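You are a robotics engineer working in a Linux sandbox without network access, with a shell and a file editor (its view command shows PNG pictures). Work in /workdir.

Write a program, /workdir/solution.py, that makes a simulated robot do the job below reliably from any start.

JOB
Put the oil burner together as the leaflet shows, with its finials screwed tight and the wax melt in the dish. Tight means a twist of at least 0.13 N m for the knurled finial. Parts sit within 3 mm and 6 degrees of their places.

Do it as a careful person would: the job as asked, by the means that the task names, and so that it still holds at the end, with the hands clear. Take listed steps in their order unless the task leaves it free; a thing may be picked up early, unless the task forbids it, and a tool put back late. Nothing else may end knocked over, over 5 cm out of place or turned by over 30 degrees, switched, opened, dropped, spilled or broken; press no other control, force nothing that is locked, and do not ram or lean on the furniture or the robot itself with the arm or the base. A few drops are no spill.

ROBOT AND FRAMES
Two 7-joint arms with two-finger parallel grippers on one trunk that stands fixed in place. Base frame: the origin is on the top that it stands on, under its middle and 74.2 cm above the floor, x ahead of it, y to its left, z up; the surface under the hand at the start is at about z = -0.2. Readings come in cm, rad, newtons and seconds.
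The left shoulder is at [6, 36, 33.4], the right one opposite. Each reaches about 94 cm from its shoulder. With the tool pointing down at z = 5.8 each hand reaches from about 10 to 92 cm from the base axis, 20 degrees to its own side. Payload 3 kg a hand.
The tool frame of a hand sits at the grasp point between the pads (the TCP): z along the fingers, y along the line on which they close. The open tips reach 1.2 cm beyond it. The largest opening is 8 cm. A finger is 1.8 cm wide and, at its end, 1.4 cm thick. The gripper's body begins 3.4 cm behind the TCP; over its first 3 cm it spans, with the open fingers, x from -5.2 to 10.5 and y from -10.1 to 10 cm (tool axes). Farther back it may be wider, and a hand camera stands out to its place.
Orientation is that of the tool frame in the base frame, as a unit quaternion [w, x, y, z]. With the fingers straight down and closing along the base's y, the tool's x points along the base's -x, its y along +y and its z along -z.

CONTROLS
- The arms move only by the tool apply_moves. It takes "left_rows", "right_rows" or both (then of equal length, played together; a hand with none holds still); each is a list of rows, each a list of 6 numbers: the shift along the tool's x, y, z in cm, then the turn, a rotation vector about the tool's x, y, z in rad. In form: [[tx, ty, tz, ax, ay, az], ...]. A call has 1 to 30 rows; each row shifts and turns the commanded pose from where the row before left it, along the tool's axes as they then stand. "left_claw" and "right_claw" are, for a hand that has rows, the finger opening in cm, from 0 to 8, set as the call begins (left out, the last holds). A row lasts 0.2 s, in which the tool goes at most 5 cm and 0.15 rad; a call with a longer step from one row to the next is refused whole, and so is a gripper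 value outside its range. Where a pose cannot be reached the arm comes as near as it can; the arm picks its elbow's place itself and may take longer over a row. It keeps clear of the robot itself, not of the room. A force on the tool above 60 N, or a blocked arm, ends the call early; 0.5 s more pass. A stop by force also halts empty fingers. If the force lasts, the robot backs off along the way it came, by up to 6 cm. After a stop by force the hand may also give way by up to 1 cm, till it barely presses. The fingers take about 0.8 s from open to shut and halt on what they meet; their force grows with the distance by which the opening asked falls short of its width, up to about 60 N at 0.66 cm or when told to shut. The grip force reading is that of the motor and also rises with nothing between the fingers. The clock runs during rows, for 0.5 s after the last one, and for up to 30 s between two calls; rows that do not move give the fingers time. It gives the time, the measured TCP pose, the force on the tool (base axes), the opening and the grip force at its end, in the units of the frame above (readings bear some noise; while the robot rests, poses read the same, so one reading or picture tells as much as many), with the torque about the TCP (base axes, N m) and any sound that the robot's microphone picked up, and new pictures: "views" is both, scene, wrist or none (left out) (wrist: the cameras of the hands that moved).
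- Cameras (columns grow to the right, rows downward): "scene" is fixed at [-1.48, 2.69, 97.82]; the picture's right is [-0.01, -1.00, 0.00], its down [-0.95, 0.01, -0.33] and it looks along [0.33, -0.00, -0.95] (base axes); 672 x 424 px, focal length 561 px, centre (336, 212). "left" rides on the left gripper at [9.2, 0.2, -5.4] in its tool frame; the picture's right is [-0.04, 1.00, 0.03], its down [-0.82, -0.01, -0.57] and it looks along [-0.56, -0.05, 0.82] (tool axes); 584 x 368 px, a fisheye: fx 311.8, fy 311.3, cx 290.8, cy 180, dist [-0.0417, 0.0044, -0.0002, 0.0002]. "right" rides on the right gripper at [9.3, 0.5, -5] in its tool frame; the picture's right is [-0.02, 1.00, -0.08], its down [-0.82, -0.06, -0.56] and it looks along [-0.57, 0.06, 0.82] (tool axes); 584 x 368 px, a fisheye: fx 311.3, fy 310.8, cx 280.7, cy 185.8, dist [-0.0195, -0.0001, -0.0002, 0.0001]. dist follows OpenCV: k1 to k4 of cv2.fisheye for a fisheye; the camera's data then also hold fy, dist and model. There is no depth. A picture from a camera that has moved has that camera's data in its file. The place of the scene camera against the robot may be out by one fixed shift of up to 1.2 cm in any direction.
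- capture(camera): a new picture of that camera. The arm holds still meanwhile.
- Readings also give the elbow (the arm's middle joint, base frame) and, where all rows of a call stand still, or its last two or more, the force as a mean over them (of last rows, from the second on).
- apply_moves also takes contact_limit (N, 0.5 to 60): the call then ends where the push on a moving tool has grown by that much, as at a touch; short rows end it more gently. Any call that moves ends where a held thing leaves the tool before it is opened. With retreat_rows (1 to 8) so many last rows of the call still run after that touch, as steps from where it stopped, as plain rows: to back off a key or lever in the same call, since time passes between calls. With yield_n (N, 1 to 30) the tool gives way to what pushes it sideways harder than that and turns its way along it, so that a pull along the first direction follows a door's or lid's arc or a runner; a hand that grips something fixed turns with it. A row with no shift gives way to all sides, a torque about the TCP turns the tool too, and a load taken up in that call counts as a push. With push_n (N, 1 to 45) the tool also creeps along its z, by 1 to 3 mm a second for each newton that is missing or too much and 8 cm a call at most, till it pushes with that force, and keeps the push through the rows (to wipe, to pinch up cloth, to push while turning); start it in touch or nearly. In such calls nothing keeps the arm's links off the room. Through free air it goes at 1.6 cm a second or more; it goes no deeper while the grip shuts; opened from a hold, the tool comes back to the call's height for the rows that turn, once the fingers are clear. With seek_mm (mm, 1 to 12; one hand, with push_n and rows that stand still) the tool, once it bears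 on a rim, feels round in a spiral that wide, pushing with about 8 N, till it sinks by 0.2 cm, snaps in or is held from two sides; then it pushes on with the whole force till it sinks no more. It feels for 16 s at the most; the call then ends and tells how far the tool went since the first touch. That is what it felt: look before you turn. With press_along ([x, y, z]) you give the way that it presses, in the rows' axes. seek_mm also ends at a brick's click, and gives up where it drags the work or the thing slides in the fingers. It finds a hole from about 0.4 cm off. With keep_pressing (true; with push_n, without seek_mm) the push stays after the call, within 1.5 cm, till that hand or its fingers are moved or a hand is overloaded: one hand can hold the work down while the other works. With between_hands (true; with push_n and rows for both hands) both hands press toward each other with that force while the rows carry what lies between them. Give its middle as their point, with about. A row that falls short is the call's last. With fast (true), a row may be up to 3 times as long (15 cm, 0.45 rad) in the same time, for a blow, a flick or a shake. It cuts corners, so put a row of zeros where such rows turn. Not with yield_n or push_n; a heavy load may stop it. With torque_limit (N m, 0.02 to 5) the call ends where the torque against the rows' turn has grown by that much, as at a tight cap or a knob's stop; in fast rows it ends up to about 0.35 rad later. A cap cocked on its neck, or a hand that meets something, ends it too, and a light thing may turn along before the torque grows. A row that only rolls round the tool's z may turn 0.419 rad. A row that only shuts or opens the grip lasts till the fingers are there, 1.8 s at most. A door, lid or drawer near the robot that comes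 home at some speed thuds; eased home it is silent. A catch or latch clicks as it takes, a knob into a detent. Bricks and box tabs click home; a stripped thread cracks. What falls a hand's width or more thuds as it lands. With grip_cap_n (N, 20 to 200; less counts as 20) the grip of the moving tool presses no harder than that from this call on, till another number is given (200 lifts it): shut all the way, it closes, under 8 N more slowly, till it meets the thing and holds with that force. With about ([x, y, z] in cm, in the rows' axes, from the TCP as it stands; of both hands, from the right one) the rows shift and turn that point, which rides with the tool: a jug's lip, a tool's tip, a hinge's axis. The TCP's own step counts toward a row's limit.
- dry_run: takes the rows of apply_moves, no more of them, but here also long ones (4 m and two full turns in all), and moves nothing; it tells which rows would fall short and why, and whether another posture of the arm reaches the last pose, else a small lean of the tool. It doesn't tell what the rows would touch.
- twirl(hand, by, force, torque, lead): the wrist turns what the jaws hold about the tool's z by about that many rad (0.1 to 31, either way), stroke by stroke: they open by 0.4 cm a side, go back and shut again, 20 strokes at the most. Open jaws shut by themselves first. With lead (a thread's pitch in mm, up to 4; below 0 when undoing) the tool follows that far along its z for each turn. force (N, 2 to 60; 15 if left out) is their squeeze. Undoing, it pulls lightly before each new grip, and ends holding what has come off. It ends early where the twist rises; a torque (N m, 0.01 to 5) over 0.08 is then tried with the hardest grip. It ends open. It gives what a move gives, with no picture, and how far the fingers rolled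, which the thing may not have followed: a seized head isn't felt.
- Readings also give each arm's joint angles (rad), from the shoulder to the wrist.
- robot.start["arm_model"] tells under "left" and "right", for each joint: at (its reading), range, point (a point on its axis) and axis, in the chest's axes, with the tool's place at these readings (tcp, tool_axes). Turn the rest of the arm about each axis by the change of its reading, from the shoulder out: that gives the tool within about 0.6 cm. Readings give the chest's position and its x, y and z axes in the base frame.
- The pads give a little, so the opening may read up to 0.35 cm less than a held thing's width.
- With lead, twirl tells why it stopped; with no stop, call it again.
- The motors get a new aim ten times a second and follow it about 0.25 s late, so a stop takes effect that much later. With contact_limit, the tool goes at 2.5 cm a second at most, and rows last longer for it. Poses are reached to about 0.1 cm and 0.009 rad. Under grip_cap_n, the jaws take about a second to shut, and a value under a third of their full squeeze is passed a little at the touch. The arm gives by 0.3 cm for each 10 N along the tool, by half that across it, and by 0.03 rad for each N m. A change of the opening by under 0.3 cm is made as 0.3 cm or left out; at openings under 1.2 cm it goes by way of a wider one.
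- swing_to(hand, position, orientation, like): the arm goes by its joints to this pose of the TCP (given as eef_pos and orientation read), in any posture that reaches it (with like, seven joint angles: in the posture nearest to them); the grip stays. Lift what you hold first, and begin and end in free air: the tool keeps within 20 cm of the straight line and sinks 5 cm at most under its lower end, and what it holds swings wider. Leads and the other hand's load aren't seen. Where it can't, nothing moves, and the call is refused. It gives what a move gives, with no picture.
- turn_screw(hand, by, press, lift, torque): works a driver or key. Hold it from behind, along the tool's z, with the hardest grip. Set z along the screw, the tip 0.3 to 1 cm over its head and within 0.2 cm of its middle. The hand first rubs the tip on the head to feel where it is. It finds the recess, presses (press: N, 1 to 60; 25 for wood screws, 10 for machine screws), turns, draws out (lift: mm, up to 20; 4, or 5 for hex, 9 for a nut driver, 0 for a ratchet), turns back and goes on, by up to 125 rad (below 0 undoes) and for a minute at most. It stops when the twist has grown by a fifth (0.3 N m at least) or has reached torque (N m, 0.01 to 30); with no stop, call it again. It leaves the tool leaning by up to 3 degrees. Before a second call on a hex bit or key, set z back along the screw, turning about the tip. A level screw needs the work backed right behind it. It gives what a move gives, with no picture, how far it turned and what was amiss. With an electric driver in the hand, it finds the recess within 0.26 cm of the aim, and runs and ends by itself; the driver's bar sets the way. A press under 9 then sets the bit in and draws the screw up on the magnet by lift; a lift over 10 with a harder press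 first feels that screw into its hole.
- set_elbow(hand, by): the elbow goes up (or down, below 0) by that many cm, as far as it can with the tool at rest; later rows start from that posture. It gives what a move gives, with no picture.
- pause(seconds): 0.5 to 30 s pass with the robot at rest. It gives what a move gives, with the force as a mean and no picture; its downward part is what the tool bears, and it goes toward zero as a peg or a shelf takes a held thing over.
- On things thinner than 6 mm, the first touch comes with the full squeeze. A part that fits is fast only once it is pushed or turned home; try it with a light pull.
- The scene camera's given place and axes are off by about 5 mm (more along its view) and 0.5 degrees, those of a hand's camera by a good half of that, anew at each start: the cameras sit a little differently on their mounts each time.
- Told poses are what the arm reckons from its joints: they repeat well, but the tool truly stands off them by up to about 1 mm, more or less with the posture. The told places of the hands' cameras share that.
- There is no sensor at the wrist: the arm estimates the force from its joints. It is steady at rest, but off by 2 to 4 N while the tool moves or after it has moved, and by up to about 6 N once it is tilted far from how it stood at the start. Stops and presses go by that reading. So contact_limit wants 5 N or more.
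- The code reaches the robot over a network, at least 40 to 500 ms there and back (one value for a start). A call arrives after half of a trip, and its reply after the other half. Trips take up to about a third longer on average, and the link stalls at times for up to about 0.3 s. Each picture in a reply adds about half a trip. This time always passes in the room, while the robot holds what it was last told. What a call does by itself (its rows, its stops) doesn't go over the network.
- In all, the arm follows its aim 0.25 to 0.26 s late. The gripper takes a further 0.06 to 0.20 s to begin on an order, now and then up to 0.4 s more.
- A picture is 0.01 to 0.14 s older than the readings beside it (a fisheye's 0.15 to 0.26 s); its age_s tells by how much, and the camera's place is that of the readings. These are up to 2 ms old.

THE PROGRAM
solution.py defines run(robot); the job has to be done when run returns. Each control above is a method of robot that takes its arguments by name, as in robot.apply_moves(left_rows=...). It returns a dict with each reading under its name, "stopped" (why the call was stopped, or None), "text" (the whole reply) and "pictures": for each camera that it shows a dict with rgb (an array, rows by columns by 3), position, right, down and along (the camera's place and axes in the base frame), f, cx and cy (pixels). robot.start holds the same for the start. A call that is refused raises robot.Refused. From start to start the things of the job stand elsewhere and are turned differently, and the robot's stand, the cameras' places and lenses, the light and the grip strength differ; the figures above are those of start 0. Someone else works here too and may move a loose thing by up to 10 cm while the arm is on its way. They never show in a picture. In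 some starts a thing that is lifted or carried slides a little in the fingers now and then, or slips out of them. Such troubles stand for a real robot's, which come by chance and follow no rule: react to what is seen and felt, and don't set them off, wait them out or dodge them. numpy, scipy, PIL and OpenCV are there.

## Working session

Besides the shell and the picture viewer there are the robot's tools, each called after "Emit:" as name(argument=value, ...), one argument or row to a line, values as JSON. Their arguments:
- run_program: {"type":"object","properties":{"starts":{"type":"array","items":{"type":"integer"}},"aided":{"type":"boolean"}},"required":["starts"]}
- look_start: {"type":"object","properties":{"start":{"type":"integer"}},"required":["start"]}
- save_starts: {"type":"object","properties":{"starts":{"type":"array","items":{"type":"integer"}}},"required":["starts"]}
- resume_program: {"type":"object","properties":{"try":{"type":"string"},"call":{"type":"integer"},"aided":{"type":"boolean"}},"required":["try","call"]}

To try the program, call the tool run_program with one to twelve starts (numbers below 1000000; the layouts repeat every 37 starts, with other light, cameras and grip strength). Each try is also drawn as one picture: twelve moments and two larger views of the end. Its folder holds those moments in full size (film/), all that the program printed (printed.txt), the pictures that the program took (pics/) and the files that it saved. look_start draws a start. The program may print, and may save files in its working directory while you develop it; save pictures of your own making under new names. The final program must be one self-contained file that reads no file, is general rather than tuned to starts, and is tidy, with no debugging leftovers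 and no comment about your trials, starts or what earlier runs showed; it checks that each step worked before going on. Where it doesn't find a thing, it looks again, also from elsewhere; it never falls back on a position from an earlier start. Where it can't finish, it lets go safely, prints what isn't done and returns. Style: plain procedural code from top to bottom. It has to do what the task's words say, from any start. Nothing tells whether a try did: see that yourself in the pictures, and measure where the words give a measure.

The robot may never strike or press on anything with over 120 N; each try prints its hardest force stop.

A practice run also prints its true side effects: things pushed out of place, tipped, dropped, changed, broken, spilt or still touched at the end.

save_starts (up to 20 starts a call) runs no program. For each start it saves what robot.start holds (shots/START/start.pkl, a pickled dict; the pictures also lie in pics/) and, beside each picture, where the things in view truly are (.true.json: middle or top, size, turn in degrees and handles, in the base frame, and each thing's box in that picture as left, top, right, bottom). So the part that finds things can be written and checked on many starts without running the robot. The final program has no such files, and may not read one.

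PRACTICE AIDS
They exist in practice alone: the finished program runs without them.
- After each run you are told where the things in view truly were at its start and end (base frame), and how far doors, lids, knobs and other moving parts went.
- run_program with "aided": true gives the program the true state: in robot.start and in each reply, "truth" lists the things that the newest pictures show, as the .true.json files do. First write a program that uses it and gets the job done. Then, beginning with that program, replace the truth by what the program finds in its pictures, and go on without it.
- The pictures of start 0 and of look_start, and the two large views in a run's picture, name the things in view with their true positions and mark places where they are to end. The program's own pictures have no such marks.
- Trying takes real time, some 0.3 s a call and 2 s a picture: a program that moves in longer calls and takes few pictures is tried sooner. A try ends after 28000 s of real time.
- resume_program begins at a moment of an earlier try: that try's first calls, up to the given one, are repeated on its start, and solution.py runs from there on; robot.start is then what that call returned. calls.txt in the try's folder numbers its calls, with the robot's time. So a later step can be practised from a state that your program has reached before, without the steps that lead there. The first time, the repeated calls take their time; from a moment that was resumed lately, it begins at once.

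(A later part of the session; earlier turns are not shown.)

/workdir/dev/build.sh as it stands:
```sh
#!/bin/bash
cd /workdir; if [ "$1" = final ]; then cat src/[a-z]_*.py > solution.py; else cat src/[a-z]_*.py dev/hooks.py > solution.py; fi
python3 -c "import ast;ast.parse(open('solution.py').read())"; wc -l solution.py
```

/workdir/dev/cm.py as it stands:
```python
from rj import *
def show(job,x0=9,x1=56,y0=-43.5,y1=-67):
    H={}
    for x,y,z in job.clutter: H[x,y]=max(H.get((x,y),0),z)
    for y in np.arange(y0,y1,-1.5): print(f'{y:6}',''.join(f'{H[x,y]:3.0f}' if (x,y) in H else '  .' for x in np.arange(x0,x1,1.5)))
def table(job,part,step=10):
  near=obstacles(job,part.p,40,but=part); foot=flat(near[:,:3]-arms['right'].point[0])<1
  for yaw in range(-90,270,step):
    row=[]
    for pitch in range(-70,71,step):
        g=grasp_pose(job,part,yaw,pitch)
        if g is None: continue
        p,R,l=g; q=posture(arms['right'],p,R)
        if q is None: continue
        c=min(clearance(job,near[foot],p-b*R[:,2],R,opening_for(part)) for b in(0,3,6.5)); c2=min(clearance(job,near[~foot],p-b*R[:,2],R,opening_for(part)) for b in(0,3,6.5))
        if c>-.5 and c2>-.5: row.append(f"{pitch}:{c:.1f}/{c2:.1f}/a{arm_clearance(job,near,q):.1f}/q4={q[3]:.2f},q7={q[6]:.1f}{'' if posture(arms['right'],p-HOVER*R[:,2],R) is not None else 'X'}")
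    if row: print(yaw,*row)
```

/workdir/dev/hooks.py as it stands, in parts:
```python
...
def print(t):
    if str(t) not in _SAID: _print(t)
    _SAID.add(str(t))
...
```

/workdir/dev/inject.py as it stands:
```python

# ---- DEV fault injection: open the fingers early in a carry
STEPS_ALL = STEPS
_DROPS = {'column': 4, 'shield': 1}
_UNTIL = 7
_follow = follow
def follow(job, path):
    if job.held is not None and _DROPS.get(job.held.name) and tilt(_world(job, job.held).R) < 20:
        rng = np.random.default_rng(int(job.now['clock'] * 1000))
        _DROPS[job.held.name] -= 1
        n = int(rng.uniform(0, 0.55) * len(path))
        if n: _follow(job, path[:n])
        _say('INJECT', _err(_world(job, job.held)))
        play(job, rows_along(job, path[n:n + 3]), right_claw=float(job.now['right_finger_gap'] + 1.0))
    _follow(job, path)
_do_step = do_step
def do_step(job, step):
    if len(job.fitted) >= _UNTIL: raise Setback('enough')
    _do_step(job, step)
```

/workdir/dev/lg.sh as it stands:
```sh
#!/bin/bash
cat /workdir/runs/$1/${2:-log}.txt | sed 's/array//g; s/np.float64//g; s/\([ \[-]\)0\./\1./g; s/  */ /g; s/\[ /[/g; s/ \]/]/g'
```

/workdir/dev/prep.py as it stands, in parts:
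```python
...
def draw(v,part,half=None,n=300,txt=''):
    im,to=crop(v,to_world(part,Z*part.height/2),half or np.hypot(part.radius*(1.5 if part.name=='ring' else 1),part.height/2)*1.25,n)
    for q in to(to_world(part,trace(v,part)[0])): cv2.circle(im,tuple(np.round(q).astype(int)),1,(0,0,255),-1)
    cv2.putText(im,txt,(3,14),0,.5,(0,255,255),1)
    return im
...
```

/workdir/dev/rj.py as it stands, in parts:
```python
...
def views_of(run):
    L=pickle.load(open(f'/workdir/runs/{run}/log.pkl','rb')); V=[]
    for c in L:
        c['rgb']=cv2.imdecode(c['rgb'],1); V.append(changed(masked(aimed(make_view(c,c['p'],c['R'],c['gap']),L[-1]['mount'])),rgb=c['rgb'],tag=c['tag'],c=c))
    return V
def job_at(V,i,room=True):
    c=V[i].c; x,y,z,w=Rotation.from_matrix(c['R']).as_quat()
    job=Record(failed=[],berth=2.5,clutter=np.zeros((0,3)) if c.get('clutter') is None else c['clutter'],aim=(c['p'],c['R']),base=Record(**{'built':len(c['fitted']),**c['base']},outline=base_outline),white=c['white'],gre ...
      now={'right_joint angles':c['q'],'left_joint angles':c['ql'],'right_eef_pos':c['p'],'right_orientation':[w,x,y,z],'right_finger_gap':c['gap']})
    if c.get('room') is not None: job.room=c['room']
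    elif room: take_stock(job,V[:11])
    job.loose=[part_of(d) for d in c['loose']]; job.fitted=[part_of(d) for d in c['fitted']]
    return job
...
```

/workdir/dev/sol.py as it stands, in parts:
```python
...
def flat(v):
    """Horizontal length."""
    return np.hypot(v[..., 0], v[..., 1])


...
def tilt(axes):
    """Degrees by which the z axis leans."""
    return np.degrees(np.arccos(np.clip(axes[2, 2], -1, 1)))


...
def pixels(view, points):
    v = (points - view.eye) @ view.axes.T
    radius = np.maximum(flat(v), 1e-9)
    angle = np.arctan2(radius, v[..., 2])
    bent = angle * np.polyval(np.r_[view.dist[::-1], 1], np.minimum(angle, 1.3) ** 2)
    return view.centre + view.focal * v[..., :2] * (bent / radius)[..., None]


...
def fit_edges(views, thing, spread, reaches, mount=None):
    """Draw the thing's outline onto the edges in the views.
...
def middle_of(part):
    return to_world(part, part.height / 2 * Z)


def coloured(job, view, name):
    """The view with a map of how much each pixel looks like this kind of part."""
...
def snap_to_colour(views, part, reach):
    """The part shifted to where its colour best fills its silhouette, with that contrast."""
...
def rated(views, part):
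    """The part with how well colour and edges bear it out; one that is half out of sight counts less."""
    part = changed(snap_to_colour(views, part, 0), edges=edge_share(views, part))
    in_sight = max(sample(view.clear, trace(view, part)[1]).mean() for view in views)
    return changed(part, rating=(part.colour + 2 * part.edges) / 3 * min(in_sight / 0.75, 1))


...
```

```bash
cd /workdir/dev && ./lg.sh 031_start149 | sed -n '/stock #90/,$p' | grep -E "stock|^ column" | cut -c1-120; cat > x.py <<'EOF'
from cm import *
V=views_of('031_start149'); job=job_at(V,91); part=min([p for p in job.loose if p.name=='column'],key=lambda p:flat(middle_of(p)-[34.8,-.4,0]))
v=coloured(job,V[91],'column'); print(middle_of(part),tilt(part.R))
still, _ = fit_edges([v], snap_to_colour([v], part, 0.45), [0.2, 0.2, 0, 0, 0, 0.1, 0], (5, 3, 2)); s=rated([v],still); print(s.colour,s.edges,s.rating)
ims=[draw(V[90],part,n=400),draw(V[91],still,n=400)]
W=views_of('031_start150')
i=[int(l.split('#')[1].split()[0]) for l in open('/workdir/runs/031_start150/log.txt') if 'sight' in l and 'None' in l][0]
job=job_at(W,i); part=min([p for p in job.loose if p.name=='column'],key=lambda p:np.linalg.norm(pixels(W[i],middle_of(p))-W[i].centre)); ims.append(draw(W[i],part,n=400))
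cv2.imwrite('/tmp/b.png',np.hstack(ims))
EOF
python3 x.py; ./lg.sh 031_start150 | grep -B3 "no longer" | cut -c1-150
```

```text
615 stock #90 [27.2 -7.98 1.3] .98 [.33 .08 -.46 . -. -.] 
 column[28.5 3.08 .56] t90 c0.92 e0.46 err[. .08 -.04] T90 
 column[34.84 -.43 1.57] t75 c0.82 e0.49 err[-.06 -.03 .07] T76 
 column[34.45 2.35 .56] t90 c0.83 e0.33 err[-.05 .05 -.04] T90
658 stock #98 [27.2 -7.98 1.3] .98 [.33 .08 -.46 . -. -.] 
 column[28.49 3.06 .56] t90 c0.92 e0.49 err[-.01 .06 -.04] T90 
 column[34.89 -.39 1.05] t96 c0.84 e0.44 err[-.01 .01 -.45] T76
690 stock #104 [27.2 -7.98 1.3] .98 [.33 .08 -.46 . -. -.] 
 column[28.48 3.06 .56] t90 c0.92 e0.48 err[-.02 .06 -.04] T90 
 column[34.81 -.41 1.44] t102 c0.83 e0.49 err[-.09 -.01 -.06] T76 
 column[34.46 2.4 .56] t90 c0.82 e0.32 err[-.04 .1 -.04] T90
[35.45 -0.66  0.24] 95.93044868978023
0.5271267639963251 0.42258990427092774 0.4574355241793935
 column[24.18 20.77 1.06] t90 c0.91 e0.50 err[-.02 -.03 .06] T90
706 sight #88 column[29.1 11.87 4.05] t0 c0.77 e0.88 err[-. .07 .05] T0
711 sight #89 None
711 SETBACK close_in the column is no longer where it was
```

View /tmp/b.png

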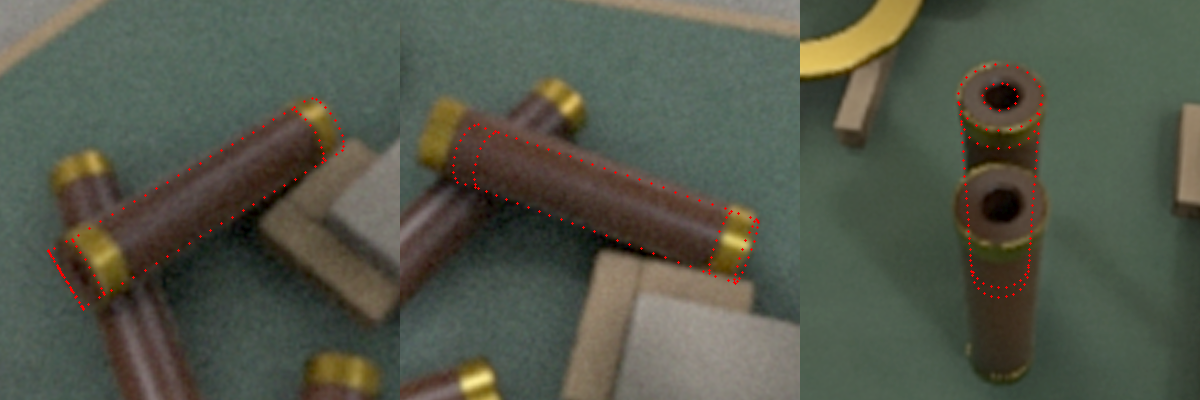

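```bash
cd /workdir/dev && sed -i "s/^_DROPS = .*/_DROPS = {'cup': 1, 'tea light': 1, 'column': 2, 'ring': 1, 'finial': 2, 'dish': 1, 'melt': 1}/; s/^_UNTIL = .*/_UNTIL = 12/; s/0, 0.55/0, 0.5/" inject.py; ./build.sh; cat inject.py >> ../solution.py
```

```text
1772 solution.py
```

Emit:
run_program(
  starts=[151,152,153,154,155,156],
  aided=true,
)

```text
start 151: the program ran to its end; ended at 2277 s after 1096 calls; force stops 0; side effects: none; picture: runs/032_start151/film.png
truly, at the start (base frame, cm): candle cup middle [13.3, 10.5, 0.5], turned -8.0 degrees; pink tea light middle [13.9, -13.5, 0.4], turned -64.0 degrees; glass wind shield middle [36.3, -29.2, 2.2], turned -73.0 degrees; brass dish ring middle [33.0, 24.0, 1.6], turned 86.0 degrees; wooden column middle [21.8, 18.9, 4.0], turned 139.0 degrees; wooden column middle [20.1, 22.6, 4.0], turned 85.0 degrees; wooden column middle [19.9, 29.0, 4.0], turned 136.0 degrees; ceramic dish middle [34.8, -9.6, 1.5], turned 82.0 degrees; lavender wax melt middle [54.1, -17.7, 0.5], turned -143.0 degrees; knurled finial middle [21.8, -27.8, 0.7], turned 100.0 degrees; knurled finial middle [39.7, 12.9, 1.5], turned 27.0 degrees; knurled finial middle [26.3, -31.8, 0.7], turned 94.0 degrees; oil burner leaflet middle [56.8, 8.2, 12.9], turned -82.0 degrees; spray bottle trigger middle [76.7, 53.8, 33.2], turned to -0.0 degrees (shut 0.0, open 20.0); blue t-shirt middle [37.6, 53.1, 2.4], its own corners (two of the hem, then the upper outer ends) [[31.1, 54.3, -0.2], [34.8, 45.9, -0.2], [38.1, 43.5, -0.2], [32.4, 60.9, -0.2]], the middle of its top edge [47.7, 51.9, -0.2], 20% lying open; spray bottle middle [78.6, 50.7, 24.1], turned -57.0 degrees
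truly, at the end (base frame, cm): glass wind shield middle [27.2, 5.1, 4.5], turned -88.0 degrees; brass dish ring middle [28.1, 5.1, 9.1], turned -84.0 degrees; wooden column middle [25.4, 1.0, 5.5], turned 99.0 degrees; wooden column middle [24.7, 8.6, 5.5], turned 128.0 degrees; wooden column middle [31.6, 5.5, 5.5], turned 20.0 degrees; ceramic dish middle [27.3, 5.0, 9.7], turned 57.0 degrees; lavender wax melt middle [27.2, 5.1, 10.5], turned -32.0 degrees; knurled finial middle [25.4, 1.0, 10.3], turned -80.0 degrees; knurled finial middle [31.6, 5.4, 10.3], turned -123.0 degrees; knurled finial middle [24.7, 8.6, 10.3], turned -100.0 degrees; marble burner base middle [27.2, 5.0, 5.4], turned -85.0 degrees; green work board middle [30.5, 5.4, 0.7], turned -85.0 degrees; oil burner leaflet middle [56.8, 8.2, 12.9], turned -82.0 degrees; blue t-shirt middle [37.6, 53.1, 2.4], its own corners (two of the hem, then the upper outer ends) [[31.1, 54.3, -0.2], [34.8, 45.9, -0.2], [38.1, 43.5, -0.2], [32.4, 60.9, -0.2]], the middle of its top edge [47.7, 51.9, -0.2], 20% lying open
truly, parts that move: spray bottle trigger turns from 0 (shut) to 20 (open) degrees: -0 at the start, -0 to -0 on the way, -0 at the end
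cup: the cup slipped out of the fingers
tea light: the arm does not reach the tea light this way
tea light: the tea light slipped out of the fingers
column: the column slipped out of the fingers
ring: 8.02 is not a number from 0 to 8
finial: the finial slipped out of the fingers
dish: the dish slipped out of the fingers
melt: the melt slipped out of the fingers
fitted 12 clock 2276.9 cpu 188

start 152: the program ran to its end; ended at 1591 s after 969 calls; force stops 0; side effects: none; picture: runs/032_start152/film.png
truly, at the start (base frame, cm): candle cup middle [20.7, -9.1, 1.7], turned -164.0 degrees; pink tea light middle [14.7, -0.4, 0.8], turned 97.0 degrees; glass wind shield middle [35.5, -29.6, 2.6], turned -141.0 degrees; brass dish ring middle [34.4, 26.5, 2.0], turned -85.0 degrees; wooden column middle [23.1, 21.4, 4.4], turned -137.0 degrees; wooden column middle [25.0, 23.6, 4.4], turned 118.0 degrees; wooden column middle [22.5, 32.1, 4.4], turned 98.0 degrees; ceramic dish middle [19.4, -32.5, 1.0], turned -125.0 degrees; lavender wax melt middle [42.3, 7.2, 1.7], turned 7.0 degrees; knurled finial middle [15.4, -18.7, 1.0], turned -70.0 degrees; knurled finial middle [42.7, -7.2, 1.9], turned 113.0 degrees; knurled finial middle [52.2, -13.5, 1.0], turned -171.0 degrees; oil burner leaflet middle [58.5, 12.0, 13.3], turned -85.0 degrees; light bulb middle [61.7, -19.0, 5.2], turned -177.0 degrees; blue t-shirt middle [40.3, 55.0, 2.8], its own corners (two of the hem, then the upper outer ends) [[33.9, 56.5, 0.2], [37.2, 47.9, 0.2], [40.3, 45.3, 0.1], [35.5, 63.0, 0.1]], the middle of its top edge [50.4, 53.4, 0.2], 20% lying open; clothes peg middle [94.6, -11.8, 11.5], turned 121.0 degrees
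truly, at the end (base frame, cm): pink tea light middle [15.5, -0.8, 0.8], turned 97.0 degrees; glass wind shield middle [27.7, 7.5, 5.0], turned -127.0 degrees; brass dish ring middle [27.2, 6.7, 9.7], turned 153.0 degrees; wooden column middle [25.6, 3.5, 5.9], turned -30.0 degrees; wooden column middle [32.1, 7.8, 5.9], turned -60.0 degrees; wooden column middle [25.2, 11.3, 5.9], turned 101.0 degrees; ceramic dish middle [27.6, 7.5, 10.2], turned -28.0 degrees; lavender wax melt middle [27.7, 7.6, 11.1], turned 42.0 degrees; knurled finial middle [25.2, 11.2, 10.9], turned -143.0 degrees; knurled finial middle [32.1, 7.7, 10.9], turned -167.0 degrees; knurled finial middle [25.6, 3.5, 10.9], turned -84.0 degrees; marble burner base middle [27.7, 7.5, 5.8], turned -87.0 degrees; green work board middle [31.0, 7.6, 1.1], turned -87.0 degrees; oil burner leaflet middle [58.5, 12.0, 13.3], turned -85.0 degrees; blue t-shirt middle [40.3, 55.0, 2.8], its own corners (two of the hem, then the upper outer ends) [[33.9, 56.5, 0.2], [37.2, 47.9, 0.2], [40.3, 45.3, 0.1], [35.5, 63.0, 0.1]], the middle of its top edge [50.4, 53.4, 0.2], 20% lying open
cup: the cup slipped out of the fingers
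tea light: the tea light slipped out of the fingers
column: the column slipped out of the fingers
ring: 8.16 is not a number from 0 to 8
finial: the finial slipped out of the fingers
finial: the finial is no longer where it was
dish: the dish slipped out of the fingers
melt: the melt slipped out of the fingers
fitted 12 clock 1590.5 cpu 152

start 153: the program ran to its end; ended at 2146 s after 1053 calls; force stops 0; side effects: ob finial1 was dropped, not set down; picture: runs/032_start153/film.png
truly, at the start (base frame, cm): candle cup middle [30.1, 6.3, 1.1], turned 107.0 degrees; pink tea light middle [12.6, -18.4, 0.2], turned 179.0 degrees; glass wind shield middle [38.3, 2.7, 2.9], turned 45.0 degrees; brass dish ring middle [34.6, 16.8, 1.4], turned 100.0 degrees; wooden column middle [24.4, 10.1, 3.8], turned 10.0 degrees; wooden column middle [23.2, 14.8, 3.8], turned 59.0 degrees; wooden column middle [21.7, 21.3, 3.8], turned -11.0 degrees; ceramic dish middle [20.4, -38.9, 0.4], turned -129.0 degrees; lavender wax melt middle [38.9, -10.5, 1.1], turned -104.0 degrees; knurled finial middle [29.0, -30.4, 1.3], turned 112.0 degrees; knurled finial middle [41.9, -15.7, 1.3], turned -37.0 degrees; knurled finial middle [28.8, -43.9, 0.4], turned 38.0 degrees; oil burner leaflet middle [58.6, -2.9, 12.6], turned -85.0 degrees; blue t-shirt middle [39.1, 44.8, 2.2], its own corners (two of the hem, then the upper outer ends) [[32.7, 46.0, -0.5], [36.3, 37.6, -0.5], [39.6, 35.2, -0.5], [33.9, 52.6, -0.5]], the middle of its top edge [49.2, 43.7, -0.4], 20% lying open; spray bottle trigger middle [87.0, 42.0, 32.9], turned to -0.0 degrees (shut 0.0, open 20.0); spray bottle middle [88.6, 38.7, 23.9], turned -64.0 degrees
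truly, at the end (base frame, cm): candle cup middle [28.8, -3.3, 2.6], turned -13.0 degrees; pink tea light middle [28.8, -3.3, 3.6], turned 120.0 degrees; glass wind shield middle [28.8, -3.3, 4.4], turned 31.0 degrees; brass dish ring middle [28.4, -4.2, 9.2], turned 156.0 degrees; wooden column middle [26.9, -7.4, 5.4], turned 73.0 degrees; wooden column middle [33.3, -2.8, 5.4], turned 103.0 degrees; wooden column middle [26.1, 0.4, 5.4], turned -47.0 degrees; ceramic dish middle [20.4, -38.9, 0.4], turned -129.0 degrees; lavender wax melt middle [38.9, -10.5, 1.1], turned -104.0 degrees; knurled finial middle [30.9, -15.5, 1.3], turned 126.0 degrees; knurled finial middle [39.0, -11.2, 3.0], turned -25.0 degrees; knurled finial middle [28.8, -43.9, 0.4], turned 38.0 degrees; oil burner leaflet middle [58.6, -2.9, 12.6], turned -85.0 degrees; blue t-shirt middle [39.1, 44.8, 2.2], its own corners (two of the hem, then the upper outer ends) [[32.7, 46.0, -0.5], [36.3, 37.6, -0.5], [39.6, 35.2, -0.5], [33.9, 52.6, -0.5]], the middle of its top edge [49.2, 43.7, -0.4], 20% lying open; green work board middle [32.1, -3.0, 0.5], turned -85.0 degrees; marble burner base middle [28.8, -3.3, 5.3], turned -84.0 degrees
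truly, parts that move: spray bottle trigger turns from 0 (shut) to 20 (open) degrees: -0 at the start, -0 to -0 on the way, -0 at the end
cup: the cup slipped out of the fingers
tea light: the tea light slipped out of the fingers
column: the column slipped out of the fingers
ring: 8.25 is not a number from 0 to 8
finial: the finial slipped out of the fingers
finial: the finial is no longer where it was
Stopped: the finial could not be fitted. Not done: finial, finial, finial, dish, melt
fitted 7 clock 2145.8 cpu 478

start 154: the program ran to its end; ended at 1925 s after 1100 calls; force stops 0; side effects: none; picture: runs/032_start154/film.png
truly, at the start (base frame, cm): candle cup middle [14.1, -5.5, -0.1], turned 178.0 degrees; pink tea light middle [29.4, -1.6, 0.7], turned 104.0 degrees; glass wind shield middle [35.6, -5.5, 2.6], turned -38.0 degrees; brass dish ring middle [40.0, 27.4, 1.1], turned 79.0 degrees; wooden column middle [25.3, 23.2, 3.6], turned -51.0 degrees; wooden column middle [25.3, 28.8, 3.6], turned -134.0 degrees; wooden column middle [29.9, 32.5, 3.6], turned -79.0 degrees; ceramic dish middle [31.2, -22.1, 0.9], turned -114.0 degrees; lavender wax melt middle [18.6, -26.4, -0.1], turned 156.0 degrees; knurled finial middle [42.8, -9.4, 1.0], turned -48.0 degrees; knurled finial middle [50.0, -19.5, 0.1], turned -77.0 degrees; knurled finial middle [16.0, -16.7, 0.1], turned 71.0 degrees; oil burner leaflet middle [58.4, 7.0, 12.3], turned -96.0 degrees; hand soap dispenser middle [63.7, -28.7, 7.9], turned -59.0 degrees; blue t-shirt middle [48.5, 54.1, 1.8], its own corners (two of the hem, then the upper outer ends) [[42.4, 56.4, -0.8], [44.5, 47.5, -0.8], [47.3, 44.5, -0.9], [44.8, 62.7, -0.9]], the middle of its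 top edge [58.3, 51.2, -0.8], 20% lying open; clothes peg jaw middle [87.2, -23.9, 10.6], turned to -0.0 degrees (shut 0.0, open 21.0)
truly, at the end (base frame, cm): pink tea light middle [29.9, 8.7, 3.4], turned -96.0 degrees; glass wind shield middle [29.8, 8.7, 4.2], turned 47.0 degrees; brass dish ring middle [29.4, 9.6, 9.0], turned 25.0 degrees; wooden column middle [34.4, 8.3, 5.2], turned -144.0 degrees; wooden column middle [27.8, 12.8, 5.2], turned -62.0 degrees; wooden column middle [27.1, 4.8, 5.2], turned -104.0 degrees; ceramic dish middle [29.9, 8.7, 9.6], turned 142.0 degrees; lavender wax melt middle [29.8, 8.6, 10.5], turned -173.0 degrees; knurled finial middle [34.4, 8.2, 10.3], turned 118.0 degrees; knurled finial middle [27.8, 12.8, 10.3], turned -104.0 degrees; knurled finial middle [27.2, 4.8, 10.3], turned 91.0 degrees; marble burner base middle [29.8, 8.6, 5.1], turned -95.0 degrees; green work board middle [33.3, 8.3, 0.1], turned -95.0 degrees; oil burner leaflet middle [58.4, 7.0, 12.3], turned -96.0 degrees; blue t-shirt middle [48.5, 54.1, 1.8], its own corners (two of the hem, then the upper outer ends) [[42.4, 56.4, -0.8], [44.5, 47.5, -0.8], [47.3, 44.5, -0.9], [44.8, 62.7, -0.9]], the middle of its top edge [58.3, 51.2, -0.8], 20% lying open
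truly, parts that move: clothes peg jaw turns from 0 (shut) to 21 (open) degrees: -0 at the start, -0 to -0 on the way, -0 at the end
cup: the cup slipped out of the fingers
tea light: the tea light slipped out of the fingers
column: the column slipped out of the fingers
ring: 8.43 is not a number from 0 to 8
ring: the ring slipped out of the fingers
finial: the finial slipped out of the fingers
finial: the finial is no longer where it was
dish: the dish slipped out of the fingers
melt: the melt slipped out of the fingers
fitted 12 clock 1925.1 cpu 161

start 155: the program ran to its end; ended at 1632 s after 816 calls; force stops 0; side effects: ob light was dropped, not set down; picture: runs/032_start155/film.png
truly, at the start (base frame, cm): candle cup middle [10.3, 0.0, 0.0], turned 61.0 degrees; pink tea light middle [18.4, -14.3, -0.1], turned 170.0 degrees; glass wind shield middle [36.0, -3.0, 2.6], turned 146.0 degrees; brass dish ring middle [36.7, 27.3, 1.1], turned -61.0 degrees; wooden column middle [25.0, 22.6, 3.5], turned -57.0 degrees; wooden column middle [23.2, 26.9, 3.5], turned -145.0 degrees; wooden column middle [23.4, 33.4, 3.5], turned 115.0 degrees; ceramic dish middle [37.0, -26.8, 0.1], turned 57.0 degrees; lavender wax melt middle [45.5, -16.3, 0.8], turned 159.0 degrees; knurled finial middle [40.0, -5.3, 1.0], turned -54.0 degrees; knurled finial middle [54.2, -19.9, 0.2], turned -173.0 degrees; knurled finial middle [45.6, -5.3, 1.0], turned 154.0 degrees; oil burner leaflet middle [60.5, 13.3, 12.4], turned -83.0 degrees; clothes peg jaw middle [87.4, -15.4, 10.7], turned to -0.0 degrees (shut 0.0, open 21.0); clothes peg middle [87.0, -16.4, 10.7], turned 162.0 degrees; blue t-shirt middle [40.8, 56.1, 1.9], its own corners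 (two of the hem, then the upper outer ends) [[34.4, 57.3, -0.7], [38.0, 48.9, -0.7], [41.2, 46.4, -0.8], [35.7, 63.9, -0.8]], the middle of its top edge [50.9, 54.8, -0.7], 20% lying open
truly, at the end (base frame, cm): pink tea light middle [24.8, -4.3, 0.8], turned 161.0 degrees; glass wind shield middle [30.1, 8.2, 4.1], turned 161.0 degrees; brass dish ring middle [29.7, 7.3, 8.7], turned 156.0 degrees; wooden column middle [34.4, 8.5, 5.0], turned 46.0 degrees; wooden column middle [27.5, 11.7, 5.0], turned -170.0 degrees; wooden column middle [28.2, 4.1, 5.0], turned 64.0 degrees; ceramic dish middle [30.0, 8.2, 9.2], turned -145.0 degrees; lavender wax melt middle [30.2, 8.2, 10.1], turned 177.0 degrees; knurled finial middle [28.2, 4.1, 9.9], turned -24.0 degrees; knurled finial middle [27.5, 11.7, 9.9], turned -62.0 degrees; knurled finial middle [34.5, 8.5, 9.9], turned -25.0 degrees; marble burner base middle [30.1, 8.1, 4.9], turned -85.0 degrees; green work board middle [33.4, 8.4, 0.2], turned -85.0 degrees; oil burner leaflet middle [60.5, 13.3, 12.4], turned -83.0 degrees; blue t-shirt middle [40.8, 56.1, 1.9], its own corners (two of the hem, then the upper outer ends) [[34.4, 57.3, -0.7], [38.0, 48.9, -0.7], [41.2, 46.4, -0.8], [35.7, 63.9, -0.8]], the middle of its top edge [50.9, 54.8, -0.7], 20% lying open; cleanser dispenser middle [17.2, 52.0, 8.0], turned -7.0 degrees
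truly, parts that move: clothes peg jaw turns from 0 (shut) to 21 (open) degrees: -0 at the start, -0 to -0 on the way, -0 at the end; clothes peg jaw turns from 0 (shut) to 21 (open) degrees: -0 at the start, -0 to -0 on the way, -0 at the end; clothes peg jaw turns from 0 (shut) to 21 (open) degrees: -0 at the start, -0 to -0 on the way, -0 at the end
cup: the cup slipped out of the fingers
tea light: the tea light slipped out of the fingers
column: the column slipped out of the fingers
ring: 8.04 is not a number from 0 to 8
ring: the hand met something before the ring was down
finial: the finial slipped out of the fingers
dish: the dish slipped out of the fingers
melt: the melt slipped out of the fingers
fitted 12 clock 1632.1 cpu 113

start 156: the program ran to its end; ended at 1985 s after 1166 calls; force stops 0; side effects: ob light was dropped, not set down; picture: runs/032_start156/film.png
truly, at the start (base frame, cm): candle cup middle [26.8, -8.7, 1.4], turned -54.0 degrees; pink tea light middle [10.1, -11.1, 0.5], turned 153.0 degrees; glass wind shield middle [30.1, -31.9, 2.3], turned 78.0 degrees; brass dish ring middle [36.1, 24.0, 1.7], turned -98.0 degrees; wooden column middle [23.7, 18.0, 4.2], turned 126.0 degrees; wooden column middle [22.8, 24.2, 4.2], turned 84.0 degrees; wooden column middle [25.7, 29.0, 4.2], turned -59.0 degrees; ceramic dish middle [29.1, -18.4, 1.6], turned 87.0 degrees; lavender wax melt middle [33.0, -11.2, 1.4], turned -52.0 degrees; knurled finial middle [35.5, -4.5, 1.6], turned -93.0 degrees; knurled finial middle [21.0, -29.1, 0.7], turned -124.0 degrees; knurled finial middle [16.1, -23.7, 1.6], turned -148.0 degrees; oil burner leaflet middle [55.8, -0.4, 12.9], turned -94.0 degrees; deodorant can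 middle [62.4, 32.9, 8.0], turned -146.0 degrees; spray bottle trigger middle [80.5, 45.5, 33.2], turned to -0.0 degrees (shut 0.0, open 20.0); blue t-shirt middle [44.4, 50.7, 2.5], its own corners (two of the hem, then the upper outer ends) [[38.3, 52.8, -0.2], [40.6, 44.0, -0.2], [43.5, 41.1, -0.2], [40.5, 59.1, -0.2]], the middle of its top edge [54.3, 48.0, -0.1], 20% lying open
truly, at the end (base frame, cm): candle cup middle [26.7, 4.7, 3.0], turned -176.0 degrees; pink tea light middle [10.0, -10.6, 0.5], turned 152.0 degrees; glass wind shield middle [26.6, 4.7, 4.8], turned 93.0 degrees; brass dish ring middle [27.6, 4.7, 9.5], turned -93.0 degrees; wooden column middle [24.3, 0.9, 5.7], turned 132.0 degrees; wooden column middle [24.6, 8.8, 5.7], turned 91.0 degrees; wooden column middle [31.2, 4.5, 5.7], turned -27.0 degrees; ceramic dish middle [26.6, 4.7, 10.1], turned -6.0 degrees; lavender wax melt middle [26.6, 4.7, 11.0], turned 46.0 degrees; knurled finial middle [24.3, 0.9, 10.8], turned 13.0 degrees; knurled finial middle [24.6, 8.7, 10.8], turned -80.0 degrees; knurled finial middle [31.2, 4.5, 10.8], turned -32.0 degrees; marble burner base middle [26.7, 4.7, 5.6], turned -93.0 degrees; green work board middle [30.1, 4.5, 0.8], turned -93.0 degrees; oil burner leaflet middle [55.8, -0.4, 12.9], turned -94.0 degrees; blue t-shirt middle [44.4, 50.7, 2.5], its own corners (two of the hem, then the upper outer ends) [[38.3, 52.8, -0.2], [40.6, 44.0, -0.2], [43.5, 41.1, -0.2], [40.5, 59.1, -0.2]], the middle of its top edge [54.3, 48.0, -0.1], 20% lying open
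truly, parts that move: spray bottle trigger turns from 0 (shut) to 20 (open) degrees: -0 at the start, -0 to -0 on the way, -0 at the end; clothes peg jaw turns from 0 (shut) to 21 (open) degrees: -0 at the start, -0 to -0 on the way, -0 at the end
cup: the cup slipped out of the fingers
tea light: the tea light slipped out of the fingers
shield: the arm does not reach the shield this way
column: the column slipped out of the fingers
column: the column is no longer where it was
ring: 8.25 is not a number from 0 to 8
ring: the ring slipped out of the fingers
finial: the finial slipped out of the fingers
dish: the dish slipped out of the fingers
melt: the melt slipped out of the fingers
fitted 12 clock 1985.2 cpu 192
```

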